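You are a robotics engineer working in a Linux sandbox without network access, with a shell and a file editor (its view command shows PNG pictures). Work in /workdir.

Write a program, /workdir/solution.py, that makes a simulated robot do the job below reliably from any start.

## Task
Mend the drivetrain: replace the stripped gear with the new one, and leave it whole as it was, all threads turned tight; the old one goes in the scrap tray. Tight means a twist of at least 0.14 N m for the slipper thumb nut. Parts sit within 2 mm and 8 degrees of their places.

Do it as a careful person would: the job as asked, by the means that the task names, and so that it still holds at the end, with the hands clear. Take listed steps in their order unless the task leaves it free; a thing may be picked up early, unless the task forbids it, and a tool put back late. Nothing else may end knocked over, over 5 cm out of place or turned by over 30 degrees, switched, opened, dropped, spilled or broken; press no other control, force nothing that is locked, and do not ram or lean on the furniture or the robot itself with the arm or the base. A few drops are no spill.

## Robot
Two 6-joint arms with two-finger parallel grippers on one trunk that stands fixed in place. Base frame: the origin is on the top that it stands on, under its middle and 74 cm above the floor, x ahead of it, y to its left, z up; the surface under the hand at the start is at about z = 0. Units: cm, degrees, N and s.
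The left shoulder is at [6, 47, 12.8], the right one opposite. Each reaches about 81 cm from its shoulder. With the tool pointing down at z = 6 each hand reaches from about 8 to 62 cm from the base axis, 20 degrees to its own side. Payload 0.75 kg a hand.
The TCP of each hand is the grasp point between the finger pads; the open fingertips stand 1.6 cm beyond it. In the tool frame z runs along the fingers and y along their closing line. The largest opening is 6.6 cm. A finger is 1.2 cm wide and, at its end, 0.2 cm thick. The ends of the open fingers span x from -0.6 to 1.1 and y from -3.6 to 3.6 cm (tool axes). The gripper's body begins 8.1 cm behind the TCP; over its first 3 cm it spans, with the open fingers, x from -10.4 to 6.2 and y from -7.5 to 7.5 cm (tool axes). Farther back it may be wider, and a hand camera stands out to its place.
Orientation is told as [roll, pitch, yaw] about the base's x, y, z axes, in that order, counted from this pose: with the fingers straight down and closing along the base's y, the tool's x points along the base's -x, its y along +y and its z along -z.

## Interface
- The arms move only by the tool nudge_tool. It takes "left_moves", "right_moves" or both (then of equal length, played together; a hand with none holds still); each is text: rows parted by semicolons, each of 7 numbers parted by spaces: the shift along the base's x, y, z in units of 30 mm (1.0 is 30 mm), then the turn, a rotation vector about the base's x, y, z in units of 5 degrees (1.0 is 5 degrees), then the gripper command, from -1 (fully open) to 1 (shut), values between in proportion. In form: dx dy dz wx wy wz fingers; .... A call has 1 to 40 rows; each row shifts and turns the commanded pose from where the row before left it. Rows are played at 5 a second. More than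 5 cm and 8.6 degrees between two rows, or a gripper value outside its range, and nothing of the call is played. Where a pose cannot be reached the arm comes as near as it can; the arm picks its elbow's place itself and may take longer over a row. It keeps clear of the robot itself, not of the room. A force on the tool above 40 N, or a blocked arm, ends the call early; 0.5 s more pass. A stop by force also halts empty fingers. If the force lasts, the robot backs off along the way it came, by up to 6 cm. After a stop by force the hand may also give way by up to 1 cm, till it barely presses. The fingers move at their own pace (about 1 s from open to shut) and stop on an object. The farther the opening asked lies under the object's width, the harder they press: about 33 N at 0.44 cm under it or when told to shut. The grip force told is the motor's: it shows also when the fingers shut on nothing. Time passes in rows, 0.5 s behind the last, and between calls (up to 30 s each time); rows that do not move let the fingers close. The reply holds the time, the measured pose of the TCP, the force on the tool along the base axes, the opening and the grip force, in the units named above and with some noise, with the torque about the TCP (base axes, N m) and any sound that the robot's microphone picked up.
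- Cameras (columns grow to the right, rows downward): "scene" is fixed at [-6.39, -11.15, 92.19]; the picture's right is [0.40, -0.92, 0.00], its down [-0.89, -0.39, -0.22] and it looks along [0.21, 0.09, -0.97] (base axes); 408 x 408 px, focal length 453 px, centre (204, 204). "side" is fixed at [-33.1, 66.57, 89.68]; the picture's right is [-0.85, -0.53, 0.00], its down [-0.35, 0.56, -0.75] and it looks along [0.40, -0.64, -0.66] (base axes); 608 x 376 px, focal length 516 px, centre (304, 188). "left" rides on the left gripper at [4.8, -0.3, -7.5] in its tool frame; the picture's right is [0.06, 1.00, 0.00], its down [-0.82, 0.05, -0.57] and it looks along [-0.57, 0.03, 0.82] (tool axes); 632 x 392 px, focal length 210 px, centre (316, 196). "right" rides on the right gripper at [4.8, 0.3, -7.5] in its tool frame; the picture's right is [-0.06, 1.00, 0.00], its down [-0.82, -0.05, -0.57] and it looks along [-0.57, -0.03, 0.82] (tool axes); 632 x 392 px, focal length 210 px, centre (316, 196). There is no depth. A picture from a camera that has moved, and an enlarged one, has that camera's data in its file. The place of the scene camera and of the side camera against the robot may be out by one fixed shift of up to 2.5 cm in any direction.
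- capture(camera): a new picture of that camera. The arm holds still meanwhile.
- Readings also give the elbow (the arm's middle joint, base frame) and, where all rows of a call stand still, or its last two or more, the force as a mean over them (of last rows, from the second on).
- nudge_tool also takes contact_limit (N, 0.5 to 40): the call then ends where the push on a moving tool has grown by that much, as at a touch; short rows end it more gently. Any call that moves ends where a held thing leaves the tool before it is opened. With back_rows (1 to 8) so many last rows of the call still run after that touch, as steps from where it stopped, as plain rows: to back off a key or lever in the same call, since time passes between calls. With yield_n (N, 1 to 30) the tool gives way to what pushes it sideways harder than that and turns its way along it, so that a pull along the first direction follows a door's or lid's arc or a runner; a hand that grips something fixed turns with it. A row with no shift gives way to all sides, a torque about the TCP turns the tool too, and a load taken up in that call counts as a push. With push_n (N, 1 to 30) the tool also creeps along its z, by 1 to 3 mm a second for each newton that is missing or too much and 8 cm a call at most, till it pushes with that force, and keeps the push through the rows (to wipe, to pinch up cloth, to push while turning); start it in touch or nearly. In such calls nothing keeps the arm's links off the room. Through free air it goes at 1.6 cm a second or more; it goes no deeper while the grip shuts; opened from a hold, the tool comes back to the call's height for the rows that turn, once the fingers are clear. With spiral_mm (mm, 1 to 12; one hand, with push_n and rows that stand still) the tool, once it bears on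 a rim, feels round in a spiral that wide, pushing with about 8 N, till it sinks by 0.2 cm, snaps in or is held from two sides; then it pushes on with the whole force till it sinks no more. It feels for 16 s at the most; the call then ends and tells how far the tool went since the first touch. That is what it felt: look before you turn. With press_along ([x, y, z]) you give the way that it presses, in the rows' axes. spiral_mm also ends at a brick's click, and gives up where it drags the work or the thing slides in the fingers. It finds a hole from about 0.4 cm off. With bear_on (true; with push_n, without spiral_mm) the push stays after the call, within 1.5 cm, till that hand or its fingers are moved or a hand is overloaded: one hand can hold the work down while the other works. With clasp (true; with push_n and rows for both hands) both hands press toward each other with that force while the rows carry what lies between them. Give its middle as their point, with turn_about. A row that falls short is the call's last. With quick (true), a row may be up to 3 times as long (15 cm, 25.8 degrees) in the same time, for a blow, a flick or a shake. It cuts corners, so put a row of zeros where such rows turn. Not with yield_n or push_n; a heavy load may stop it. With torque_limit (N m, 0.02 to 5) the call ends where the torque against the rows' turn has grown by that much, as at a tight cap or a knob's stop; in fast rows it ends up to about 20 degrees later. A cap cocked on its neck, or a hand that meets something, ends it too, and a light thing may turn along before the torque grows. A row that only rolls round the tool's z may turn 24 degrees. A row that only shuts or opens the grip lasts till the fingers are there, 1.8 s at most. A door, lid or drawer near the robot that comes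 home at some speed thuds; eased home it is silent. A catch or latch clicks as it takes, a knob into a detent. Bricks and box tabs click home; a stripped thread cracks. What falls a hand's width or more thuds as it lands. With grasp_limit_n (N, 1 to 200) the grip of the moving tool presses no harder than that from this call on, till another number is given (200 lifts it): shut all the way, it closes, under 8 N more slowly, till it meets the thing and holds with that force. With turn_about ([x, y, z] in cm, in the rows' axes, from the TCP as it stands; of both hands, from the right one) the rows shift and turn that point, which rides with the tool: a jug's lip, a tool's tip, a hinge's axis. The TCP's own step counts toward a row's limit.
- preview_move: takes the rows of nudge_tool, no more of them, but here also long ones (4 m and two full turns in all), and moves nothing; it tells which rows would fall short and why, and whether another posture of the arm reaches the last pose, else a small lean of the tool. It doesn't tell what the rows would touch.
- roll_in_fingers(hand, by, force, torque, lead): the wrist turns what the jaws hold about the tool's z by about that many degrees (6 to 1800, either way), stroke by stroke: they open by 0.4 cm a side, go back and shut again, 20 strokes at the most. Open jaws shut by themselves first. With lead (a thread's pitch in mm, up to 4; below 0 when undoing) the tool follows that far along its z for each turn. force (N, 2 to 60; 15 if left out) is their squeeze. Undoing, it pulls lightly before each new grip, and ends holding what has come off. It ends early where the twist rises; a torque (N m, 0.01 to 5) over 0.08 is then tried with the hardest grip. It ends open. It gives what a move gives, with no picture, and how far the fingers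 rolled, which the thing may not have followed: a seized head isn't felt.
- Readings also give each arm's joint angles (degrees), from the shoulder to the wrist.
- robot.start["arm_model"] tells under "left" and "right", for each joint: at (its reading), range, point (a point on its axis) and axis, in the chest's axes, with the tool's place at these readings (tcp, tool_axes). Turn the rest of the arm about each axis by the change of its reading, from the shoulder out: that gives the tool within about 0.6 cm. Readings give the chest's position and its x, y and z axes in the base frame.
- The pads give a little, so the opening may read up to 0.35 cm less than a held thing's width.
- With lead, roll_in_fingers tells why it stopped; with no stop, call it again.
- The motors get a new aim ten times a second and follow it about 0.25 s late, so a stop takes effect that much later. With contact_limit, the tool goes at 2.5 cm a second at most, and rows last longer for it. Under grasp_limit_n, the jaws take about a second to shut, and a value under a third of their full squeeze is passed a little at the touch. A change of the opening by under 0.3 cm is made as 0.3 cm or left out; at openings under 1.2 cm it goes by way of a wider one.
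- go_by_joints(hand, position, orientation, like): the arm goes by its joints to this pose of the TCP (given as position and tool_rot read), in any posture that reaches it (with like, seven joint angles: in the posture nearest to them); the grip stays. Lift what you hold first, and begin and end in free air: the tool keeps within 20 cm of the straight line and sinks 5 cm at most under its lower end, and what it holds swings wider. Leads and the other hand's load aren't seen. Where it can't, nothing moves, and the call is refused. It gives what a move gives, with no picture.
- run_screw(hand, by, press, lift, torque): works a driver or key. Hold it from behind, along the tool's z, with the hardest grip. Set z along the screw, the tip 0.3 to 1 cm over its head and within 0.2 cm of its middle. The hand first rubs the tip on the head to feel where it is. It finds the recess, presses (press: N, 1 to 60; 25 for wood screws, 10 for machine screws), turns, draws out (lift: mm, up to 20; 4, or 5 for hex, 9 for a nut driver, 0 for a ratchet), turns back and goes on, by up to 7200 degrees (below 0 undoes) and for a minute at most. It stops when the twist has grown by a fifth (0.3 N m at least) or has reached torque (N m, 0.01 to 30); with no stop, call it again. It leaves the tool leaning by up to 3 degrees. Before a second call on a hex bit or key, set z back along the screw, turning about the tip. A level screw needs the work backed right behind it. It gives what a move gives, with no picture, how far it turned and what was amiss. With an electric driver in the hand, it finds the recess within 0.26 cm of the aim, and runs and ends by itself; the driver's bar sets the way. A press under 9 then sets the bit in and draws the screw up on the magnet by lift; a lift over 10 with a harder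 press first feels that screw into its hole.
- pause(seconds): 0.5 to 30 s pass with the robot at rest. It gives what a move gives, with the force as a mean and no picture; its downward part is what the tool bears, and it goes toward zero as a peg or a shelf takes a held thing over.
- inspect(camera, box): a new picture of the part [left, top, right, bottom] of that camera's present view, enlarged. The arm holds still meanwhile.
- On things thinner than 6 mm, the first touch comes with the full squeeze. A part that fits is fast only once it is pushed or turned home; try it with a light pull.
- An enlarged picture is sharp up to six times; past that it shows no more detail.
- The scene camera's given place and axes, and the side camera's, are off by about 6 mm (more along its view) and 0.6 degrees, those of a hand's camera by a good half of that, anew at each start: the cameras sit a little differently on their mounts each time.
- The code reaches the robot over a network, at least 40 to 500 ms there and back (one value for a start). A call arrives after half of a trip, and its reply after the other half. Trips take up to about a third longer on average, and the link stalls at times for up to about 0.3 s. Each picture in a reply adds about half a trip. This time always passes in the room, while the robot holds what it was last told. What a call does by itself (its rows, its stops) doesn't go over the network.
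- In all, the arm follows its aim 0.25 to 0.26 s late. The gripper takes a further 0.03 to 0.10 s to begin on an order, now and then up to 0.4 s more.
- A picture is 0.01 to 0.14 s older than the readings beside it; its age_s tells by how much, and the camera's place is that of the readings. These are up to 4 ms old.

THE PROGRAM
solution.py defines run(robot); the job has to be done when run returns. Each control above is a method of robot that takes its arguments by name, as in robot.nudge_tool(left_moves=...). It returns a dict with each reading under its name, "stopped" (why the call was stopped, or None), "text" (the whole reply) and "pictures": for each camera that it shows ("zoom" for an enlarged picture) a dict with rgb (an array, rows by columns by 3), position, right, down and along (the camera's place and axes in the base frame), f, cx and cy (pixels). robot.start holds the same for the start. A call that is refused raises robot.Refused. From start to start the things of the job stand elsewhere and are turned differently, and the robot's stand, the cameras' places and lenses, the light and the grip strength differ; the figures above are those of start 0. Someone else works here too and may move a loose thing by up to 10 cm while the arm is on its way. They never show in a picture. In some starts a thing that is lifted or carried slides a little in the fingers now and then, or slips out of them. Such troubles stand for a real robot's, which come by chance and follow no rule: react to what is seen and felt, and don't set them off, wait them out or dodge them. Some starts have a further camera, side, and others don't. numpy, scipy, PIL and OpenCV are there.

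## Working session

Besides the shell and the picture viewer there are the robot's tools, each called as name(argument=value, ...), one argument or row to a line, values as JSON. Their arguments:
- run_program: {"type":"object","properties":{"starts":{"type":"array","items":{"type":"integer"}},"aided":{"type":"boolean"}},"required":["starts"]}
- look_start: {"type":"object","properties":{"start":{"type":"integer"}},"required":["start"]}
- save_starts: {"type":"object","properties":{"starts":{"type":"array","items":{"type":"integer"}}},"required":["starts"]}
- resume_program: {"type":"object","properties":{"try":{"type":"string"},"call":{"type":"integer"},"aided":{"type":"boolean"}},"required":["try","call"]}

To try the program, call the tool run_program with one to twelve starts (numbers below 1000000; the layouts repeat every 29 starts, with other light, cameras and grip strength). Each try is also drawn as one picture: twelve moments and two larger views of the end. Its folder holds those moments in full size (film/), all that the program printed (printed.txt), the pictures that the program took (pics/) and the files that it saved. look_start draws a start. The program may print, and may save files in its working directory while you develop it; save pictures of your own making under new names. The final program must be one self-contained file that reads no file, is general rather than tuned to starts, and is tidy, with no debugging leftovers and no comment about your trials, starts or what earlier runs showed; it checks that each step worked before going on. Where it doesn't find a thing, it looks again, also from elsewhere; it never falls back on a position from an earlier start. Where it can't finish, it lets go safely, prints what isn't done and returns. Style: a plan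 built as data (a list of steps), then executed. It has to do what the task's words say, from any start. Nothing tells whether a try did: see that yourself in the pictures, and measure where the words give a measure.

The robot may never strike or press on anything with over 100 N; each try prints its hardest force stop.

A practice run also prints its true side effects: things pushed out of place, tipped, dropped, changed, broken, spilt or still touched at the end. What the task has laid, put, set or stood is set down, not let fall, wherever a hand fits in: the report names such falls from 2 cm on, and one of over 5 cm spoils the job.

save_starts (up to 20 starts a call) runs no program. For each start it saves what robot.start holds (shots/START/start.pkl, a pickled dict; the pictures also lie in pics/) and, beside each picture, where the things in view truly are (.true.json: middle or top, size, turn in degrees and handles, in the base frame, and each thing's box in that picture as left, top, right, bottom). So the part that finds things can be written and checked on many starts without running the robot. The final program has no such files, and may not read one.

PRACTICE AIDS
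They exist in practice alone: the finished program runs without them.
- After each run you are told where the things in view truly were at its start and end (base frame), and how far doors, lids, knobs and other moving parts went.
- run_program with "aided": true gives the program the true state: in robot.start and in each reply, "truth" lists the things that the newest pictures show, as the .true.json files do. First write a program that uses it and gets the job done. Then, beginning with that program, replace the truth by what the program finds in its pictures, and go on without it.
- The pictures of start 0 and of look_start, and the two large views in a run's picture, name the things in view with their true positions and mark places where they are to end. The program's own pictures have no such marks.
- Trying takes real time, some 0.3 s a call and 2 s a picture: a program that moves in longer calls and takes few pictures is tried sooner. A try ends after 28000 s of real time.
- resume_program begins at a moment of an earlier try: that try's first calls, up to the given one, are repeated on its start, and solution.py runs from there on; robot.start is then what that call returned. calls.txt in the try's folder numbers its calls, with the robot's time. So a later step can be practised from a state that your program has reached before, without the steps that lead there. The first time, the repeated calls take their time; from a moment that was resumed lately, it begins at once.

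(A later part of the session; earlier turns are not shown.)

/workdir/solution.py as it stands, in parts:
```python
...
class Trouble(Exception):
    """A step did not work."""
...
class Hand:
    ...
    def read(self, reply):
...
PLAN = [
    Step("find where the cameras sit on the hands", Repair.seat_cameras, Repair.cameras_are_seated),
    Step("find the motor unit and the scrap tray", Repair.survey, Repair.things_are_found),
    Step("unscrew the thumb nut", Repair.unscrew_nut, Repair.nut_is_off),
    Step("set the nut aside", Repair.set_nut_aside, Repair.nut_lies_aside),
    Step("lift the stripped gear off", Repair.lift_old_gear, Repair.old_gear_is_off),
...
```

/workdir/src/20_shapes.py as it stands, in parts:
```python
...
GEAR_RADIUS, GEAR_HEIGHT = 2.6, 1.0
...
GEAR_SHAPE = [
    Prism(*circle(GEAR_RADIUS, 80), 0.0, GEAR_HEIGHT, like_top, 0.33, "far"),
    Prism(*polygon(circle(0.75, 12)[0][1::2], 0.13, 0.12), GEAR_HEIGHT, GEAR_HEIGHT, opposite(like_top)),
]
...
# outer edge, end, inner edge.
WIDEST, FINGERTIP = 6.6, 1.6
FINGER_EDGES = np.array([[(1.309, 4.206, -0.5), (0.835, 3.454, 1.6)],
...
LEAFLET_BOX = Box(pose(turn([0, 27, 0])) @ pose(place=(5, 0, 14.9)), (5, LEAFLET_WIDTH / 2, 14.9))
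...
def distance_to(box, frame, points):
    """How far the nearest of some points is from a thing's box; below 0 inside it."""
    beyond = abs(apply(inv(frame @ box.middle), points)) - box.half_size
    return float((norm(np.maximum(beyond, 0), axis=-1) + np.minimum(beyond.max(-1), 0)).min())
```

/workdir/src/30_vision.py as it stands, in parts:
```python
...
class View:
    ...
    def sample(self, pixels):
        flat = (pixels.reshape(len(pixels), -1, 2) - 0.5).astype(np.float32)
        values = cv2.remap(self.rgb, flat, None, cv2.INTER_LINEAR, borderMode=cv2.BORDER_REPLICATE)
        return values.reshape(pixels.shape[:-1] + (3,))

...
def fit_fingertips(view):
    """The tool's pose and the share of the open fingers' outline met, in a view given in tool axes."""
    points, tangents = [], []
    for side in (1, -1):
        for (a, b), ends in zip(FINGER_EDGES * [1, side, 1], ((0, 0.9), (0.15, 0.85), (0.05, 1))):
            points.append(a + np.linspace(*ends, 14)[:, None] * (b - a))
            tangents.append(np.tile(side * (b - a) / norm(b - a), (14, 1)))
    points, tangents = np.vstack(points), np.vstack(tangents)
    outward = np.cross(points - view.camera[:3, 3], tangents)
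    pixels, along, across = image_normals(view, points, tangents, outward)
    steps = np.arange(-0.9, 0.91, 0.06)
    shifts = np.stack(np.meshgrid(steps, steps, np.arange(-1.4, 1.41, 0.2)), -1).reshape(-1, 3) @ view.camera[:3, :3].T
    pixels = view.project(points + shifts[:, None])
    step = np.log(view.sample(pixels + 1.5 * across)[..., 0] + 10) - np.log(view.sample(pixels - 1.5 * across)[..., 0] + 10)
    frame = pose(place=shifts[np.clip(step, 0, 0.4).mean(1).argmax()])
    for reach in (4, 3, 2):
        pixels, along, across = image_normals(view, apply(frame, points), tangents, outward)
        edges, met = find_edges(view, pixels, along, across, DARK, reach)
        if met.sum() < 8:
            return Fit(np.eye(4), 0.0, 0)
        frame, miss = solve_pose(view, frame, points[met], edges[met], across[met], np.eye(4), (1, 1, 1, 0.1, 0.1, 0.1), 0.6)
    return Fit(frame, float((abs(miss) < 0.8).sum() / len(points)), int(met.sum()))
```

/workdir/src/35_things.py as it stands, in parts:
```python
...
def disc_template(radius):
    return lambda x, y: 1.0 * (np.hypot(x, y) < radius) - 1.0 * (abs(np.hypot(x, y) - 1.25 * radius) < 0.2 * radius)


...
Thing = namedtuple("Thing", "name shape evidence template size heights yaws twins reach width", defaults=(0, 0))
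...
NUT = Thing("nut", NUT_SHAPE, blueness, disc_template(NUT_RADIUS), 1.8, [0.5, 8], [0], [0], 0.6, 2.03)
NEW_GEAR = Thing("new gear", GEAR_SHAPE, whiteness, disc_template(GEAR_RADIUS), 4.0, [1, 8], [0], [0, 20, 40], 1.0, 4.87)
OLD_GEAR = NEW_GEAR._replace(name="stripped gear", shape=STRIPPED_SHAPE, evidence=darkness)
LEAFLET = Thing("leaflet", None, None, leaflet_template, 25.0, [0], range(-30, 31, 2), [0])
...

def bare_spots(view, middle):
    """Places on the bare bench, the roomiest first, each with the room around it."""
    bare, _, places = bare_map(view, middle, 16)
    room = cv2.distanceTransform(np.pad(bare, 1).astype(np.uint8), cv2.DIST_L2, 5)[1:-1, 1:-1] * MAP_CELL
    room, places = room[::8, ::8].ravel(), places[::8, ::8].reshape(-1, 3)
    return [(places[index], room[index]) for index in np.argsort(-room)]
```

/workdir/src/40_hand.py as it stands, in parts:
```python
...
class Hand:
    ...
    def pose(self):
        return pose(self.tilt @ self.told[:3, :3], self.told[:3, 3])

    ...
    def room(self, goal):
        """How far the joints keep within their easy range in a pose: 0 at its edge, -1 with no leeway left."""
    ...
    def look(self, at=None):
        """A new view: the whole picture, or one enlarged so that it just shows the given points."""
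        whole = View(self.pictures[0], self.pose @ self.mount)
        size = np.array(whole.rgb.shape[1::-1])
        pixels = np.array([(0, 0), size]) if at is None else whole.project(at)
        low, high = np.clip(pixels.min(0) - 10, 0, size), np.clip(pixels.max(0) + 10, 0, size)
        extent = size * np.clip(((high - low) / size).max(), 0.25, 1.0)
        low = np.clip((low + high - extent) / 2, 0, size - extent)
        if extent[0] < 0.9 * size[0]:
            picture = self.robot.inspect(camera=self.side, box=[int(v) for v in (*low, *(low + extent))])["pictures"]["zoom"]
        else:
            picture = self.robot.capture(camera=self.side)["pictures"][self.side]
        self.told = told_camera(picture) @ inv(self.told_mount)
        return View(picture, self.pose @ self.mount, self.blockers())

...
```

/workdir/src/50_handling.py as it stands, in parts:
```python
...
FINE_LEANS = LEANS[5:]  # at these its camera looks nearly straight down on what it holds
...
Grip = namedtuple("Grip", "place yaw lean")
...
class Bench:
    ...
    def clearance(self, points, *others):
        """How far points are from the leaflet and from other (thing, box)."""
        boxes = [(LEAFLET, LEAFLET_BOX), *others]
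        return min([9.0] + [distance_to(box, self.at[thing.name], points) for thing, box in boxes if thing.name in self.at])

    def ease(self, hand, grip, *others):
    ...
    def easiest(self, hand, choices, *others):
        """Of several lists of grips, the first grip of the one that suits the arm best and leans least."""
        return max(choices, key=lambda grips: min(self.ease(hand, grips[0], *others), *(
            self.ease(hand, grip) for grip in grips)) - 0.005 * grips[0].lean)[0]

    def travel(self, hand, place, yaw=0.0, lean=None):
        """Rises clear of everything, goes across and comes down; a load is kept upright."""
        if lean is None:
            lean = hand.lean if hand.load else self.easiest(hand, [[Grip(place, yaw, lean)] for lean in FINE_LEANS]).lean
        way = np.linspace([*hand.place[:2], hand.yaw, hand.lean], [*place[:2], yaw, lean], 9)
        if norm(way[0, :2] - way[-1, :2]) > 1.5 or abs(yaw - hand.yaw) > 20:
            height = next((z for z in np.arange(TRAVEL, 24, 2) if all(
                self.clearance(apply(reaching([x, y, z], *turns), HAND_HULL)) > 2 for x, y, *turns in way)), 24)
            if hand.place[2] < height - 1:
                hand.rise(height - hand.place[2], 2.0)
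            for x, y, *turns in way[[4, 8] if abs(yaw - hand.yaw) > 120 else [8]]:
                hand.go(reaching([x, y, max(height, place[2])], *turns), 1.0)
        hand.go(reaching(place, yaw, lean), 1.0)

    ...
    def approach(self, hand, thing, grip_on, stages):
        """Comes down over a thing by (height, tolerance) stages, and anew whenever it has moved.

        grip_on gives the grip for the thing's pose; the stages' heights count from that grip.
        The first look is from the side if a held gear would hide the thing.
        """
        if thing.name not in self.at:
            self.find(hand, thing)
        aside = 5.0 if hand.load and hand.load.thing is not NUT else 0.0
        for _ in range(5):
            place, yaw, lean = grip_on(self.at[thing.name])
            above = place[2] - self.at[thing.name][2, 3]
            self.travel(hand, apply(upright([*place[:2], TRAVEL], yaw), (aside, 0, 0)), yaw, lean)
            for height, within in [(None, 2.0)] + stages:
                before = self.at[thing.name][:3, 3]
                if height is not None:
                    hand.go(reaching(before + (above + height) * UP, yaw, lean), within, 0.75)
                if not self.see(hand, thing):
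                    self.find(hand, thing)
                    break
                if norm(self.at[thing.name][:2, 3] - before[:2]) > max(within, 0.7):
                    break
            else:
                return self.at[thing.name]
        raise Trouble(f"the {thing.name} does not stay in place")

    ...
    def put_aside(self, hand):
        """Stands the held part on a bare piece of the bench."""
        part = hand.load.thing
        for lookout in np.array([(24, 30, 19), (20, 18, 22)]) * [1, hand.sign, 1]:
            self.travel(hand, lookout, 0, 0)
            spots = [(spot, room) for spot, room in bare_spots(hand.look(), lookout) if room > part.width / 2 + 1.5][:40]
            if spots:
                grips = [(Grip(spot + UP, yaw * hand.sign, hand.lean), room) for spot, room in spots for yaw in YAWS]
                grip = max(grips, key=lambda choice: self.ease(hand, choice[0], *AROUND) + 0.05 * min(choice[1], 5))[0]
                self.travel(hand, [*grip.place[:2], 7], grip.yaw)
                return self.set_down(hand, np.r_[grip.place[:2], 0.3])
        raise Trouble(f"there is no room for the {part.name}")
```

run_program(
  starts=[2001,2002,2007,2013],
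  aided=true,
)

```text
start 2001: the program ran to its end; ended at 837 s after 602 calls; force stops 0; side effects: none; picture: runs/040_start2001/film.png
truly, at the start (base frame, cm): motor unit middle [19.8, -2.2, 4.5], turned -69.0 degrees; new gear middle [18.2, 19.0, 1.9], turned -96.0 degrees; slipper thumb nut middle [19.3, -0.7, 9.2], turned -69.0 degrees; stripped gear middle [19.3, -0.7, 8.0], turned -69.0 degrees; scrap top [16.3, -24.1, 0.4], turned -67.0 degrees; leaflet middle [43.0, 0.1, 13.3], turned -78.0 degrees; scrap tray middle [16.3, -24.1, 1.4], turned -67.0 degrees; spares board middle [15.7, 19.2, 1.0], turned -96.0 degrees; orange phase lead middle [40.3, -45.9, 1.0]; blue phase lead middle [40.4, 41.7, 1.0]; orange bullet plug middle [49.5, -43.7, 1.3], turned -90.0 degrees; second lead board middle [42.8, -45.9, 0.4], turned -90.0 degrees; blue bullet plug middle [49.5, 43.9, 1.3], turned -90.0 degrees; orange bullet plug middle [49.5, -48.1, 1.3], turned -90.0 degrees; first lead board middle [42.8, 46.2, 0.4], turned -90.0 degrees
truly, at the end (base frame, cm): motor unit middle [19.9, -2.3, 4.5], turned -69.0 degrees; new gear middle [19.3, -0.7, 8.0], turned -69.0 degrees; slipper thumb nut middle [19.3, -0.8, 9.2], turned 127.0 degrees; stripped gear middle [15.8, -24.2, 0.9], turned -57.0 degrees; scrap top [16.3, -24.1, 0.4], turned -67.0 degrees; leaflet middle [43.0, 0.1, 13.3], turned -78.0 degrees; spares board middle [15.7, 19.2, 1.0], turned -96.0 degrees; scrap tray middle [16.3, -24.1, 1.4], turned -67.0 degrees; blue phase lead middle [40.4, 41.7, 1.0]; first lead board middle [42.8, 46.2, 0.4], turned -90.0 degrees; yellow phase lead middle [40.3, 50.7, 1.0]; blue bullet plug middle [49.5, 39.5, 1.3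], turned -90.0 degrees; blue bullet plug middle [49.5, 43.9, 1.3], turned -90.0 degrees; yellow bullet plug middle [49.5, 52.9, 1.3], turned -90.0 degrees
....................................................................................................................................................................................................................................................................................................................................................................................................................................................................................................................................................................................................................................................................................................................................................................................................................................................................................................................................................................................................................................................................................................................................................................................................................................................................................................................................................................................................................................................................................................................................................................................................................................................................................................................................................................................................................................................................................................................................................................................................................................................................................................................................................................................................................................................................................................................................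...............................................................................................................................................................................................................................................................

start 2002: the program ran to its end; ended at 1164 s after 691 calls; force stops 0; side effects: none; picture: runs/040_start2002/film.png
truly, at the start (base frame, cm): motor unit middle [18.5, -1.9, 4.5], turned -108.0 degrees; new gear middle [16.5, 20.3, 1.9], turned -94.0 degrees; slipper thumb nut middle [19.0, -0.4, 9.2], turned -108.0 degrees; stripped gear middle [19.0, -0.4, 8.0], turned -108.0 degrees; scrap top [12.5, -26.3, 0.4], turned -102.0 degrees; leaflet middle [39.6, -1.0, 13.3], turned -92.0 degrees; scrap tray middle [12.5, -26.3, 1.4], turned -102.0 degrees; spares board middle [14.0, 20.5, 1.0], turned -94.0 degrees; orange phase lead middle [40.4, -45.9, 1.0]; blue phase lead middle [40.4, 41.7, 1.0]; second lead board middle [42.8, -45.9, 0.4], turned -90.0 degrees; blue bullet plug middle [49.5, 39.5, 1.3], turned -90.0 degrees; orange bullet plug middle [49.6, -43.7, 1.3], turned -90.0 degrees; orange bullet plug middle [49.6, -48.1, 1.3], turned -90.0 degrees; blue bullet plug middle [49.5, 43.9, 1.3], turned -90.0 degrees; first lead board middle [42.8, 46.2, 0.4], turned -90.0 degrees
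truly, at the end (base frame, cm): motor unit middle [18.5, -1.9, 4.5], turned -108.0 degrees; new gear middle [19.0, -0.3, 8.0], turned -49.0 degrees; slipper thumb nut middle [19.0, -0.4, 9.2], turned 91.0 degrees; stripped gear middle [12.3, -26.2, 0.9], turned -133.0 degrees; scrap top [12.3, -26.0, 0.4], turned -102.0 degrees; leaflet middle [39.6, -1.0, 13.3], turned -92.0 degrees; spares board middle [14.0, 20.5, 1.0], turned -94.0 degrees; scrap tray middle [12.3, -26.0, 1.4], turned -102.0 degrees; blue phase lead middle [40.4, 41.7, 1.0]; first lead board middle [42.8, 46.2, 0.4], turned -90.0 degrees; blue bullet plug middle [49.5, 39.5, 1.3], turned -90.0 degrees; blue bullet plug middle [49.5, 43.9, 1.3], turned -90.0 degrees
..................................................................................................................................................................................................................................................................................................................................................................................................................................................................................................................................................................................................................................................................................................................................................................................................................................................................................................................................................................................................................................................................................................................................................................................................................................................................................................................................................................................................................................................................................................................................................................................................................................................................................................................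.................................................................................................................................................................................................................................................................................................................................................................................................................................................................................................................................................................................................................................................................................................................................................................................................................................................................................

start 2007: the program ran to its end; ended at 1000 s after 618 calls; force stops 0; side effects: none; picture: runs/040_start2007/film.png
truly, at the start (base frame, cm): motor unit middle [18.7, -5.1, 4.5], turned -66.0 degrees; new gear middle [16.2, 14.0, 1.9], turned -99.0 degrees; slipper thumb nut middle [18.0, -3.7, 9.2], turned -66.0 degrees; stripped gear middle [18.0, -3.7, 8.0], turned -66.0 degrees; scrap top [17.5, -24.9, 0.4], turned -80.0 degrees; leaflet middle [40.2, -9.1, 13.3], turned -83.0 degrees; spares board middle [13.8, 14.3, 1.0], turned -99.0 degrees; scrap tray middle [17.5, -24.9, 1.4], turned -80.0 degrees; blue phase lead middle [40.4, 36.7, 1.0]; blue bullet plug middle [49.5, 34.5, 1.3], turned -90.0 degrees; orange phase lead middle [40.4, -50.9, 1.0]; second lead board middle [42.8, -50.9, 0.4], turned -90.0 degrees; orange bullet plug middle [49.6, -48.7, 1.3], turned -90.0 degrees; blue bullet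 plug middle [49.5, 38.9, 1.3], turned -90.0 degrees; first lead board middle [42.8, 41.2, 0.4], turned -90.0 degrees; orange bullet plug middle [49.6, -53.1, 1.3], turned -90.0 degrees
truly, at the end (base frame, cm): motor unit middle [18.7, -5.1, 4.5], turned -66.0 degrees; new gear middle [18.0, -3.7, 8.0], turned -65.0 degrees; slipper thumb nut middle [18.0, -3.6, 9.2], turned -179.0 degrees; stripped gear middle [16.7, -25.0, 0.9], turned -19.0 degrees; scrap top [17.2, -25.1, 0.4], turned -80.0 degrees; spares board middle [13.7, 14.4, 1.0], turned -98.0 degrees; leaflet middle [40.2, -9.1, 13.3], turned -83.0 degrees; scrap tray middle [17.2, -25.1, 1.4], turned -80.0 degrees; blue phase lead middle [40.4, 36.7, 1.0]; first lead board middle [42.8, 41.2, 0.4], turned -90.0 degrees; blue bullet plug middle [49.5, 34.5, 1.3], turned -90.0 degrees
...........................................................................................................................................................................................................................................................................................................................................................................................................................................................................................................................................................................................................................................................................................................................................................................................................................................................................................................................................................................................................................................................................................................................................................................................................................................................................................................................................................................................................................................................................................................................................................................................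........................................................................................................................................................................................................................................................................................................................................................................................................................................................................................................................................................................................................................................................................................................................................................................................................................................................................................................................................................................................................

start 2013: the program ran to its end; ended at 1015 s after 653 calls; force stops 0; side effects: none; picture: runs/040_start2013/film.png
truly, at the start (base frame, cm): motor unit middle [20.9, -6.9, 4.5], turned -69.0 degrees; new gear middle [16.8, 18.3, 1.9], turned -87.0 degrees; slipper thumb nut middle [20.3, -5.4, 9.2], turned -69.0 degrees; stripped gear middle [20.3, -5.4, 8.0], turned -69.0 degrees; scrap top [13.6, -26.8, 0.4], turned -59.0 degrees; leaflet middle [40.8, -4.6, 13.3], turned -92.0 degrees; scrap tray middle [13.6, -26.8, 1.4], turned -59.0 degrees; spares board middle [14.3, 18.2, 1.0], turned -87.0 degrees; orange phase lead middle [40.3, -50.9, 1.0]; blue phase lead middle [40.4, 36.7, 1.0]; second lead board middle [42.8, -50.9, 0.4], turned -90.0 degrees; blue bullet plug middle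 [49.5, 34.5, 1.3], turned -90.0 degrees; orange bullet plug middle [49.5, -48.7, 1.3], turned -90.0 degrees; orange bullet plug middle [49.5, -53.1, 1.3], turned -90.0 degrees; blue bullet plug middle [49.5, 38.9, 1.3], turned -90.0 degrees; first lead board middle [42.8, 41.2, 0.4], turned -90.0 degrees
truly, at the end (base frame, cm): motor unit middle [20.9, -6.9, 4.5], turned -69.0 degrees; new gear middle [20.3, -5.4, 8.0], turned -68.0 degrees; slipper thumb nut middle [20.3, -5.4, 9.2], turned 132.0 degrees; stripped gear middle [13.3, -27.1, 0.9], turned 32.0 degrees; scrap top [13.0, -27.0, 0.4], turned -60.0 degrees; leaflet middle [40.8, -4.6, 13.3], turned -92.0 degrees; scrap tray middle [13.0, -27.0, 1.4], turned -60.0 degrees; spares board middle [14.2, 18.3, 1.0], turned -87.0 degrees; blue phase lead middle [40.4, 36.7, 1.0]; yellow phase lead middle [40.3, 45.7, 1.0]; first lead board middle [42.8, 41.2, 0.4], turned -90.0 degrees; blue bullet plug middle [49.5, 38.9, 1.3], turned -90.0 degrees; yellow bullet plug middle [49.5, 43.5, 1.3], turned -90.0 degrees
.....................................................................................................................................................................................................................................................................................................................................................................................................................................................................................................................................................................................................................................................................................................................................................................................................................................................................................................................................................................................................................................................................................................................................................................................................................................................................................................................................................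..............................................................................................................................................................................................................................................................................................................................................................................................................................................................................................................................................................................................................................................................................................................................................................................................................................................................................................................................................................................................................................................................................................................................................................................................................................................
```

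```bash
cd /workdir; for d in runs/040_start*; do echo "--- $d"; grep -A1 -h "^UNDO" $d/printed.txt | grep -E "^UNDO|^ +[-0-9]" | cut -c1-200; grep '^T ' $d/printed.txt | tail -6 | tr '\n' ';'; echo; grep -E "twist -" $d/printed.txt | tail -n 9 | head -7 | cut -c1-150; done
```

```text
--- runs/040_start2001
UNDO as found excess [-0.14 -0.08 -0.08 -0.08 -0.04 -0.08 -0.06 -0.01  0.01  0.   -0.04  0.01 -0.05 -0.01 -0.06  0.   -0.08] 
UNDO   yaw [ 0  3  8 12 16 20 24 29 33 36 41 44 49 53 57 61 65]
UNDO as left excess [-0.06 -0.1  -0.16 -0.22 -0.22 -0.14 -0.08 -0.07 -0.   -0.02 -0.04  0.    0.04 -0.03  0.04 -0.03 -0.01] 
UNDO   yaw [ 0  0  0  2  7 11 15 19 23 27 30 34 39 43 47 51 55]
T 0.23 -90 0.02 0.00 1.94;T 0.21 22 0.07 0.00 2.06;T 0.19 14 0.04 0.00 2.06;T 0.17 6 0.19 0.00 2.06;T 0.15 -2 0.31 0.11 2.06;T 0.12 -10 0.27 0.32 2.09;
c519 t744 twist -8 r [18.824 -0.247  9.949] yaw -90.0 lean 19.9 J1 71.6 F [ 4. 15. -0.] Mz 0.07 gap 1.94 sli[19.3, -0.8, 9.2] y-23 t0
c525 t753 twist -8 r [18.719 -0.248  9.843] yaw 22.4 lean 19.8 J1 67.7 F [ 9. 22.  3.] Mz 0.22 gap 2.06 sli[19.3, -0.8, 9.2] y-31 t0
c526 t755 twist -8 r [18.766 -0.277  9.902] yaw 14.1 lean 19.8 J1 67.0 F [ 9. 20.  2.] Mz 0.19 gap 2.06 sli[19.3, -0.8, 9.2] y-39 t0
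c527 t756 twist -8 r [18.792 -0.27   9.931] yaw 6.5 lean 19.8 J1 66.5 F [10. 19.  1.] Mz 0.34 gap 2.06 sli[19.3, -0.8, 9.2] y-47 t0
c528 t757 twist -8 r [18.816 -0.249  9.969] yaw -1.1 lean 19.8 J1 66.1 F [10. 18.  3.] Mz 0.45 gap 2.06 sli[19.3, -0.8, 9.2] y-53 t0
c529 t758 twist -9 r [18.68  -0.241  9.999] yaw -10.0 lean 19.8 J1 65.9 F [ 8. 18.  2.] Mz 0.41 gap 2.09 sli[19.3, -0.8, 9.2] y-55 t0
c534 t765 twist -78 r [19.33  -0.213 13.03 ] yaw -90.5 lean 17.3 J1 71.6 F [ 6. 14.  2.] Mz 0.07 gap 3.98 
--- runs/040_start2002
UNDO as found excess [-0.13 -0.11 -0.08 -0.06 -0.06 -0.02 -0.02 -0.02 -0.02  0.07  0.06 -0.06  0.02  0.02 -0.02 -0.01 -0.06] 
UNDO   yaw [ 0  4  8 11 16 20 24 28 32 36 40 44 48 52 56 60 64]
UNDO as left excess [-0.26 -0.21 -0.1  -0.18 -0.06 -0.02 -0.01 -0.04  0.01 -0.03  0.    0.01  0.01  0.02  0.03  0.14  0.02] 
UNDO   yaw [ 0  5 10 13 19 21 26 30 35 39 43 48 52 58 62 67 71]
T -0.40 -75 0.08 0.00 1.94;T -0.42 -82 0.12 0.00 1.94;T -0.44 -90 0.17 0.04 1.95;T -0.46 2 0.05 0.12 1.95;T -0.48 -5 0.18 0.08 1.94;T -0.50 -13 0.30 0.17 1.95;
c606 t1043 twist -8 r [18.981  0.037  9.275] yaw -67.3 lean 20.2 J1 71.2 F [ 6. 14. -1.] Mz 0.08 gap 1.94 sli[19.0, -0.4, 9.2] y-90 t0
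c607 t1044 twist -7 r [18.966  0.073  9.312] yaw -74.5 lean 20.2 J1 72.2 F [ 5. 15.  1.] Mz 0.1 gap 1.94 sli[19.0, -0.4, 9.2] y-97 t0
c608 t1045 twist -8 r [18.924  0.114  9.363] yaw -82.0 lean 20.2 J1 73.4 F [ 5. 14.  1.] Mz 0.12 gap 1.94 sli[19.0, -0.4, 9.2] y-104 t0
c609 t1047 twist -8 r [18.928  0.182  9.442] yaw -89.5 lean 20.2 J1 74.8 F [ 3. 12.  2.] Mz 0.16 gap 1.95 sli[19.0, -0.4, 9.2] y-111 t0
c615 t1057 twist -7 r [18.972 -0.015  9.057] yaw 3.3 lean 20.4 J1 68.5 F [ 8. 19.  1.] Mz 0.22 gap 1.95 
c616 t1058 twist -9 r [18.949 -0.036  9.065] yaw -4.9 lean 20.4 J1 68.2 F [ 7. 19.  1.] Mz 0.33 gap 1.94 sli[19.0, -0.4, 9.2] y-115 t0
c617 t1060 twist -8 r [18.908 -0.029  9.074] yaw -12.4 lean 20.4 J1 68.0 F [ 8. 17. -0.] Mz 0.44 gap 1.95 sli[19.0, -0.4, 9.2] y-120 t0
--- runs/040_start2007
UNDO as found excess [-0.12 -0.06 -0.05 -0.05 -0.06 -0.03 -0.05 -0.03 -0.05 -0.08  0.    0.04  0.04 -0.01 -0.04 -0.02  0.02] 
UNDO   yaw [ 0  5  9 12 17 21 24 29 32 36 41 45 48 53 57 60 65]
UNDO as left excess [-0.05 -0.31 -0.24 -0.2  -0.17 -0.11 -0.13 -0.13 -0.08  0.   -0.01  0.01  0.01 -0.05  0.04 -0.02 -0.07] 
UNDO   yaw [ 0  0  5  9 13 16 21 24 29 32 37 40 45 49 52 57 60]
T 0.15 -2 0.08 0.00 1.93;T 0.13 -10 0.07 0.00 1.93;T 0.11 -18 0.11 0.00 1.93;T 0.09 -26 0.19 0.03 1.93;T 0.07 -34 0.28 0.14 1.95;T 0.04 -42 0.32 0.32 1.95;
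c545 t903 twist -8 r [17.52  -3.032  9.931] yaw -2.1 lean 19.9 J1 65.9 F [ 8. 16.  0.] Mz 0.22 gap 1.93 sli[18.0, -3.6, 9.2] y21 t0
c546 t904 twist -8 r [17.556 -3.021  9.96 ] yaw -10.1 lean 19.9 J1 65.5 F [ 8. 18.  0.] Mz 0.21 gap 1.93 sli[18.0, -3.6, 9.2] y14 t0
c547 t905 twist -8 r [17.573 -2.986  9.978] yaw -17.5 lean 19.9 J1 65.4 F [ 7. 17. -0.] Mz 0.25 gap 1.93 sli[18.0, -3.6, 9.2] y7 t0
c548 t907 twist -9 r [17.608 -2.977  9.999] yaw -25.4 lean 19.9 J1 65.3 F [ 7. 15. -0.] Mz 0.33 gap 1.93 sli[18.0, -3.6, 9.2] y-1 t0
c549 t908 twist -9 r [17.651 -2.994 10.007] yaw -33.7 lean 19.9 J1 65.5 F [ 8. 17.  0.] Mz 0.41 gap 1.95 sli[18.0, -3.6, 9.2] y-8 t0
c550 t910 twist -8 r [17.653 -2.976 10.016] yaw -41.6 lean 19.9 J1 65.8 F [ 8. 17. -0.] Mz 0.44 gap 1.95 sli[18.0, -3.6, 9.2] y-14 t0
c555 t917 twist -46 r [17.775 -3.182 12.943] yaw -90.1 lean 17.9 J1 71.5 F [ 4. 12. -1.] Mz 0.01 gap 4.05 
--- runs/040_start2013
UNDO as found excess [-0.14 -0.03 -0.05 -0.03 -0.01  0.02  0.03  0.02 -0.07  0.04 -0.01  0.   -0.01 -0.01 -0.02  0.02 -0.  ] 
UNDO   yaw [ 0  6  9 12 17 21 24 29 32 36 39 44 48 51 56 60 64]
UNDO as left excess [-0.04 -0.16 -0.31 -0.32 -0.21 -0.23 -0.08 -0.06 -0.12  0.   -0.09  0.05  0.1   0.11 -0.05  0.03  0.01] 
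UNDO   yaw [ 0  0  4  8 12 15 20 23 27 32 35 40 44 48 51 57 60]
T 0.25 -82 0.08 0.00 2.07;T 0.23 -90 0.01 0.00 2.02;T 0.21 22 0.10 0.00 1.99;T 0.18 14 0.20 0.02 1.99;T 0.16 6 0.28 0.13 1.99;T 0.14 -2 0.41 0.32 2.01;
c566 t898 twist -8 r [20.468 -5.531  9.274] yaw -73.9 lean 20.4 J1 66.0 F [ 7. 16. -2.] Mz 0.08 gap 2.07 sli[20.3, -5.4, 9.2] y-26 t0
c567 t900 twist -8 r [20.477 -5.497  9.302] yaw -81.5 lean 20.4 J1 67.2 F [ 7. 18. -3.] Mz 0.11 gap 2.07 sli[20.3, -5.4, 9.2] y-33 t0
c568 t901 twist -8 r [20.554 -5.633  9.36 ] yaw -90.8 lean 20.4 J1 68.7 F [ 5. 14. -1.] Mz 0.02 gap 2.02 sli[20.3, -5.4, 9.2] y-34 t0
c574 t911 twist -8 r [20.732 -5.665  9.418] yaw 23.1 lean 20.2 J1 64.9 F [ 8. 16.  0.] Mz 0.24 gap 1.99 sli[20.3, -5.4, 9.2] y-41 t0
c575 t913 twist -9 r [20.699 -5.695  9.365] yaw 14.1 lean 20.2 J1 64.0 F [10. 19. -1.] Mz 0.34 gap 1.99 sli[20.3, -5.4, 9.2] y-50 t0
c576 t914 twist -8 r [20.673 -5.7    9.334] yaw 6.9 lean 20.2 J1 63.5 F [ 8. 16. -0.] Mz 0.43 gap 1.99 sli[20.3, -5.4, 9.2] y-58 t0
c577 t916 twist -9 r [20.588 -5.693  9.311] yaw -1.5 lean 20.2 J1 63.0 F [ 7. 17.  0.] Mz 0.55 gap 2.01 sli[20.3, -5.4, 9.2] y-63 t0
```

```bash
cd /workdir; awk '/===== scrap_old_gear/{p=1} /===== fit_new_gear/{p=0} p' runs/039_start2011/printed.txt | grep -v " step " | cut -c1-150 | sed -n 18,100p
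```

```text
c236 t358 rise 1.50 l [18.085 22.296  3.607] yaw 73.5 lean 21.5 J1 50.5 F [ 0. -1. -9.] Mz 0.12 gap 4.88 
  load v044 new gear [-0.08 -0.   -0.42] lean [-0.4 -1.5] yaw -47.6 share 0.88 102 gap 4.88 
  grip [15.8 -4.4  8.3] 54 22 ease 0.30
c238 t360 rise 9.91 l [18.404 21.944 13.188] yaw 73.6 lean 21.5 J1 50.4 F [ 1. -1. -7.] Mz 0.05 gap 4.88 
   go l [18.9 -0.1 14.5] in 1.0 n 1  [-0.07 -0.31  0.95 -0.76  0.76 -0.04]
  see v045 l motor unit [15.83 -4.53  0.13] lean [-0. -0.] yaw -113.1 share 1.00 95 tilt [1.1 0. ]
  load v046 new gear [-0.1   0.   -0.42] lean [-0.7  0.8] yaw -47.4 share 0.76 88 gap 4.88 
   go l [16.1 -4.1 12.7] in 0.5 n 1  [-0.01  0.03 -0.07 -0.02  0.02 -0.05]
   go l [16.1 -4.1 11.4] in 0.12 n 1  [ 0.07 -0.03 -0.09  0.   -0.11 -0.11]
  load v047 new gear [-0.08  0.01 -0.43] lean [ 0.2 -1.1] yaw -48.7 share 0.84 98 gap 4.88 
  see v048 l motor unit [15.75 -4.47  0.15] lean [ 0. -0.] yaw -113.0 share 1.00 138 tilt [ 0.9 -0. ]
   go l [16.  -4.1 10.5] in 0.048 n 2  [-0.04 -0.02  0.06  0.15 -0.18 -0.19]
  load v049 new gear [-0.1   0.01 -0.42] lean [0.  0.3] yaw -47.8 share 0.87 101 gap 4.88 
  see v050 l motor unit [15.78 -4.45  0.15] lean [ 0. -0.] yaw -113.0 share 1.00 158 tilt [0.9 0. ]
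c256 t374 sank True in 7 l [15.834 -4.379  8.55 ] yaw 55.2 lean 21.6 J1 72.0 F [-2.  0. -2.] Mz 0.1 gap 4.88 
  load v051 new gear [-0.09  0.01 -0.42] lean [0.3 0.3] yaw -47.9 share 0.88 102 gap 4.88 
   go l [16.1 -4.1 10.4] in 0.048 n 1  [ 0.01 -0.03  0.07 -0.84 -0.14  0.13]
  load v052 new gear [-0.09  0.01 -0.42] lean [ 0.6 -0.6] yaw -48.1 share 0.86 100 gap 4.88 
  see v053 l motor unit [15.79 -4.49  0.14] lean [-0.  0.] yaw -113.0 share 1.00 150 tilt [0.9 0. ]
   go l [16.1 -4.1 10.4] in 0.048 n 1  [-0.02 -0.02  0.12 -0.21  0.07 -0.05]
  load v054 new gear [-0.09  0.01 -0.42] lean [ 0.  -0.4] yaw -48.0 share 0.87 101 gap 4.88 
  see v055 l motor unit [15.77 -4.46  0.15] lean [-0.  0.] yaw -113.0 share 1.00 157 tilt [ 0.9 -0. ]
c267 t380 sank True in 4 l [15.924 -4.391  9.27 ] yaw 54.9 lean 21.6 J1 71.9 F [-4. 11. -3.] Mz 0.09 gap 4.88 
  load v056 new gear [-0.1   0.01 -0.41] lean [0.2 0.5] yaw -47.6 share 0.86 100 gap 4.88 
   go l [16.  -4.2 10.4] in 0.048 n 4  [-0.03 -0.02  0.06 -0.5   0.33  0.01]
  load v057 new gear [-0.09  0.01 -0.42] lean [-0.1 -0.6] yaw -47.7 share 0.87 101 gap 4.88 
  see v058 l motor unit [15.79 -4.45  0.14] lean [-0. -0.] yaw -113.0 share 1.00 154 tilt [ 0.9 -0. ]
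   go l [16.  -4.2 10.4] in 0.048 n 6 FAILED [-0.1  -0.09 -0.03 -0.12  0.35  0.  ]
  load v059 new gear [-0.09  0.01 -0.42] lean [ 0.1 -0.6] yaw -47.6 share 0.86 100 gap 4.88 
  see v060 l motor unit [15.78 -4.48  0.13] lean [-0.  0.] yaw -113.0 share 1.00 151 tilt [ 0.9 -0. ]
   go l [16.  -4.2 10.4] in 0.048 n 4  [-0.01  0.03  0.02  0.01  0.01  0.07]
  load v061 new gear [-0.09  0.   -0.41] lean [-0.4  0.1] yaw -47.5 share 0.92 107 gap 4.88 
  see v062 l motor unit [15.78 -4.47  0.15] lean [0. 0.] yaw -112.9 share 1.00 157 tilt [0.9 0. ]
   go l [16.  -4.2 10.4] in 0.048 n 2  [-0.02 -0.03  0.09 -0.02  0.15 -0.14]
  load v063 new gear [-0.09  0.01 -0.42] lean [-0.1 -0. ] yaw -47.5 share 0.91 105 gap 4.88 
  see v064 l motor unit [15.77 -4.47  0.15] lean [-0. -0.] yaw -113.0 share 1.00 158 tilt [0.9 0. ]
c300 t402 sank True in 8 l [15.863 -4.455  8.705] yaw 54.4 lean 21.3 J1 72.1 F [-5. 14.  1.] Mz 0.13 gap 4.88 
  load v065 new gear [-0.09  0.01 -0.41] lean [ 0.5 -0.3] yaw -47.7 share 0.86 100 gap 4.88 
   go l [16.1 -4.2 10.4] in 0.048 n 6 FAILED [-0.04  0.1   0.14  0.05  0.61 -0.15]
  load v066 new gear [-0.09  0.   -0.41] lean [-0.5 -0.2] yaw -47.5 share 0.88 102 gap 4.88 
  see v067 l motor unit [15.79 -4.46  0.15] lean [-0.  0.] yaw -112.9 share 1.00 159 tilt [0.9 0. ]
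   go l [16.2 -4.2 10.4] in 0.048 n 6 FAILED [ 0.05  0.01 -0.02  0.01 -0.33  0.21]
  load v068 new gear [-0.09  0.01 -0.42] lean [ 0.3 -0. ] yaw -48.0 share 0.88 102 gap 4.88 
  see v069 l motor unit [15.79 -4.47  0.14] lean [-0. -0.] yaw -112.9 share 1.00 153 tilt [0.9 0. ]
c325 t421 sank True in 8 l [15.899 -4.463  8.719] yaw 54.6 lean 21.5 J1 72.0 F [-4. 13.  2.] Mz 0.09 gap 4.88 
  load v070 new gear [-0.09  0.01 -0.42] lean [0.5 0.1] yaw -47.8 share 0.89 103 gap 4.88 
   go l [16.2 -4.1 10.4] in 0.048 n 3  [-0.02  0.03 -0.13  0.16  0.12  0.06]
  load v071 new gear [-0.09  0.01 -0.42] lean [-0.2 -0.1] yaw -47.9 share 0.84 97 gap 4.88 
  see v072 l motor unit [15.79 -4.46  0.16] lean [0. 0.] yaw -112.9 share 1.00 150 tilt [0.9 0. ]
c335 t428 sank True in 4 l [16.012 -4.405  9.507] yaw 55.1 lean 21.6 J1 72.0 F [-3.  8. -2.] Mz 0.09 gap 4.88 
  load v073 new gear [-0.09  0.01 -0.42] lean [-0.1 -0.2] yaw -47.8 share 0.83 96 gap 4.88 
   go l [16.1 -4.  10.4] in 0.048 n 6 FAILED [ 0.02  0.07 -0.12  0.   -0.07  0.21]
  load v074 new gear [-0.09  0.01 -0.43] lean [ 0.2 -0.1] yaw -48.2 share 0.87 101 gap 4.88 
  see v075 l motor unit [15.79 -4.47  0.16] lean [-0.  0.] yaw -112.9 share 1.00 148 tilt [0.9 0. ]
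c357 t444 sank True in 13 l [15.857 -4.364  8.127] yaw 54.9 lean 21.7 J1 72.1 F [-2.  1. -0.] Mz 0.11 gap 4.88 
  load v076 new gear [-0.09  0.   -0.41] lean [ 0.3 -0.2] yaw -47.8 share 0.86 100 gap 4.88 
c359 t445 gap l [16.251 -3.806  7.818] yaw 55.2 lean 20.2 J1 71.7 F [-2.  4.  1.] Mz 0.04 gap 6.59 
c360 t447 rise 3.00 l [16.303 -4.062 10.719] yaw 55.2 lean 20.4 J1 71.7 F [ 0. -2. -6.] Mz 0.11 gap 6.59 
  see v077 l motor unit [15.75 -4.48  0.16] lean [ 0. -0.] yaw -113.0 share 1.00 228 tilt [ 0.9 -0. ]
  see v078 l new gear [15.74 -4.44  7.71] lean [0.  0.2] yaw 7.6 share 0.97 112 tilt [ 0.9 -0. ]
  SEEN new gear on motor unit [-0.039 -0.025  7.547]
```

```bash
cd /workdir; cat src/*.py > solution.py; python3 -m pyflakes solution.py 2>&1 | head; python3 - <<'E'
import ast,re
s=open('/workdir/solution.py').read(); t=ast.parse(s)
names=[n.name for n in ast.walk(t) if isinstance(n,(ast.FunctionDef,ast.ClassDef))]
for n in t.body:
    if isinstance(n,ast.Assign):
        names+= [x.id for tg in n.targets for x in ast.walk(tg) if isinstance(x,ast.Name)]
print('unused:',[n for n in names if len(re.findall(r'\b'+n+r'\b',s))<2])
print('lines',s.count('\n'),'longest',max(map(len,s.split('\n'))))
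print([l for l in s.split('\n') if re.search(r'open\(|pickle|truth|print\(|start \d|debug',l)])
print([(i+1,len(l)) for i,l in enumerate(s.split('\n')) if len(l)>120])
E
cp solution.py keep/final_a.py
```

```text
python3.13: No module named pyflakes
unused: ['FINGERTIP']
lines 1282 longest 125
['        print(f"Trying to {step.aim}: {mishap}.")', '            print("Not done:", "; ".join(left.aim for left in PLAN[index:]) + ".")', '        print(f"Done: {step.aim}.")']
[(343, 124), (350, 125), (405, 121), (683, 125), (739, 124), (754, 121), (891, 121)]
```

```bash
cd /workdir; python3 - <<'E'
def sub(p,a,b):
    s=open(p).read(); assert s.count(a)==1,(p,a); open(p,'w').write(s.replace(a,b))
sub('src/20_shapes.py',"WIDEST, FINGERTIP = 6.6, 1.6","WIDEST = 6.6")
sub('src/30_vision.py',"""    step = np.log(view.sample(pixels + 1.5 * across)[..., 0] + 10) - np.log(view.sample(pixels - 1.5 * across)[..., 0] + 10)
    frame = pose(place=shifts[np.clip(step, 0, 0.4).mean(1).argmax()])
""","""    outside, inside = (np.log(view.sample(pixels + way * across)[..., 0] + 10) for way in (1.5, -1.5))
    frame = pose(place=shifts[np.clip(outside - inside, 0, 0.4).mean(1).argmax()])
    doubt = (1, 1, 1, 0.1, 0.1, 0.1)
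""")
sub('src/30_vision.py',"np.eye(4), (1, 1, 1, 0.1, 0.1, 0.1), 0.6)","np.eye(4), doubt, 0.6)")
sub('src/35_things.py','''NEW_GEAR = Thing("new gear", GEAR_SHAPE, whiteness, disc_template(GEAR_RADIUS), 4.0, [1, 8], [0], [0, 20, 40], 1.0, 4.87)''',
'''NEW_GEAR = Thing("new gear", GEAR_SHAPE, whiteness, disc_template(GEAR_RADIUS), 4.0, [1, 8], [0], [0, 20, 40],
                 1.0, 4.87)''')
sub('src/40_hand.py','''            picture = self.robot.inspect(camera=self.side, box=[int(v) for v in (*low, *(low + extent))])["pictures"]["zoom"]
''','''            box = [int(edge) for edge in (*low, *(low + extent))]
            picture = self.robot.inspect(camera=self.side, box=box)["pictures"]["zoom"]
''')
sub('src/50_handling.py','''        boxes = [(LEAFLET, LEAFLET_BOX), *others]
        return min([9.0] + [distance_to(box, self.at[thing.name], points) for thing, box in boxes if thing.name in self.at])
''','''        boxes = [(box, self.at[thing.name]) for thing, box in [(LEAFLET, LEAFLET_BOX), *others] if thing.name in self.at]
        return min([9.0] + [distance_to(box, frame, points) for box, frame in boxes])
'''.replace("        boxes = [(box, self.at[thing.name]) for thing, box in [(LEAFLET, LEAFLET_BOX), *others] if thing.name in self.at]\n        return min([9.0] + [distance_to(box, frame, points) for box, frame in boxes])",
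"        known = [(thing, box) for thing, box in [(LEAFLET, LEAFLET_BOX), *others] if thing.name in self.at]\n        return min([9.0] + [distance_to(box, self.at[thing.name], points) for thing, box in known])"))
sub('src/50_handling.py','''            lean = hand.lean if hand.load else self.easiest(hand, [[Grip(place, yaw, lean)] for lean in FINE_LEANS]).lean
''','''            leans = [hand.lean] if hand.load else FINE_LEANS
            lean = self.easiest(hand, [[Grip(place, yaw, lean)] for lean in leans]).lean
''')
sub('src/50_handling.py','''            spots = [(spot, room) for spot, room in bare_spots(hand.look(), lookout) if room > part.width / 2 + 1.5][:40]
''','''            spots = [(spot, room) for spot, room in bare_spots(hand.look(), lookout)[:40] if room > part.width / 2 + 1.5]
'''.replace("[(spot, room) for spot, room in bare_spots(hand.look(), lookout)[:40] if room > part.width / 2 + 1.5]","bare_spots(hand.look(), lookout, part.width / 2 + 1.5)"))
sub('src/35_things.py','''def bare_spots(view, middle):
    """Places on the bare bench, the roomiest first, each with the room around it."""''','''def bare_spots(view, middle, least):
    """The roomiest places on the bare bench, each with the room around it, where that is enough."""''')
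sub('src/35_things.py',"for index in np.argsort(-room)]","for index in np.argsort(-room)[:40] if room[index] > least]")
sub('src/50_handling.py','raise Trouble(f"the {thing.name} does not stay in place")','raise Trouble(f"the {thing.name} is not found in the same place from close by")')
E
cat src/*.py > solution.py; awk 'length>120{print FILENAME": "FNR": "length}' solution.py; python3 -c "exec(open('solution.py').read()); print(len(PLAN))"; diff keep/final_a.py solution.py; cp solution.py keep/final_b.py
```

```text
10
170c170
< WIDEST, FINGERTIP = 6.6, 1.6
---
> WIDEST = 6.6
343,344c343,345
<     step = np.log(view.sample(pixels + 1.5 * across)[..., 0] + 10) - np.log(view.sample(pixels - 1.5 * across)[..., 0] + 10)
<     frame = pose(place=shifts[np.clip(step, 0, 0.4).mean(1).argmax()])
---
>     outside, inside = (np.log(view.sample(pixels + way * across)[..., 0] + 10) for way in (1.5, -1.5))
>     frame = pose(place=shifts[np.clip(outside - inside, 0, 0.4).mean(1).argmax()])
>     doubt = (1, 1, 1, 0.1, 0.1, 0.1)
350c351
<         frame, miss = solve_pose(view, frame, points[met], edges[met], across[met], np.eye(4), (1, 1, 1, 0.1, 0.1, 0.1), 0.6)
---
>         frame, miss = solve_pose(view, frame, points[met], edges[met], across[met], np.eye(4), doubt, 0.6)
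405c406,407
< NEW_GEAR = Thing("new gear", GEAR_SHAPE, whiteness, disc_template(GEAR_RADIUS), 4.0, [1, 8], [0], [0, 20, 40], 1.0, 4.87)
---
> NEW_GEAR = Thing("new gear", GEAR_SHAPE, whiteness, disc_template(GEAR_RADIUS), 4.0, [1, 8], [0], [0, 20, 40],
>                  1.0, 4.87)
470,471c472,473
< def bare_spots(view, middle):
<     """Places on the bare bench, the roomiest first, each with the room around it."""
---
> def bare_spots(view, middle, least):
>     """The roomiest places on the bare bench, each with the room around it, where that is enough."""
475c477
<     return [(places[index], room[index]) for index in np.argsort(-room)]
---
>     return [(places[index], room[index]) for index in np.argsort(-room)[:40] if room[index] > least]
683c685,686
<             picture = self.robot.inspect(camera=self.side, box=[int(v) for v in (*low, *(low + extent))])["pictures"]["zoom"]
---
>             box = [int(edge) for edge in (*low, *(low + extent))]
>             picture = self.robot.inspect(camera=self.side, box=box)["pictures"]["zoom"]
738,739c741,742
<         boxes = [(LEAFLET, LEAFLET_BOX), *others]
<         return min([9.0] + [distance_to(box, self.at[thing.name], points) for thing, box in boxes if thing.name in self.at])
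---
>         known = [(thing, box) for thing, box in [(LEAFLET, LEAFLET_BOX), *others] if thing.name in self.at]
>         return min([9.0] + [distance_to(box, self.at[thing.name], points) for thing, box in known])
754c757,758
<             lean = hand.lean if hand.load else self.easiest(hand, [[Grip(place, yaw, lean)] for lean in FINE_LEANS]).lean
---
>             leans = [hand.lean] if hand.load else FINE_LEANS
>             lean = self.easiest(hand, [[Grip(place, yaw, lean)] for lean in leans]).lean
840c844
<         raise Trouble(f"the {thing.name} does not stay in place")
---
>         raise Trouble(f"the {thing.name} is not found in the same place from close by")
891c895
<             spots = [(spot, room) for spot, room in bare_spots(hand.look(), lookout) if room > part.width / 2 + 1.5][:40]
---
>             spots = bare_spots(hand.look(), lookout, part.width / 2 + 1.5)
```

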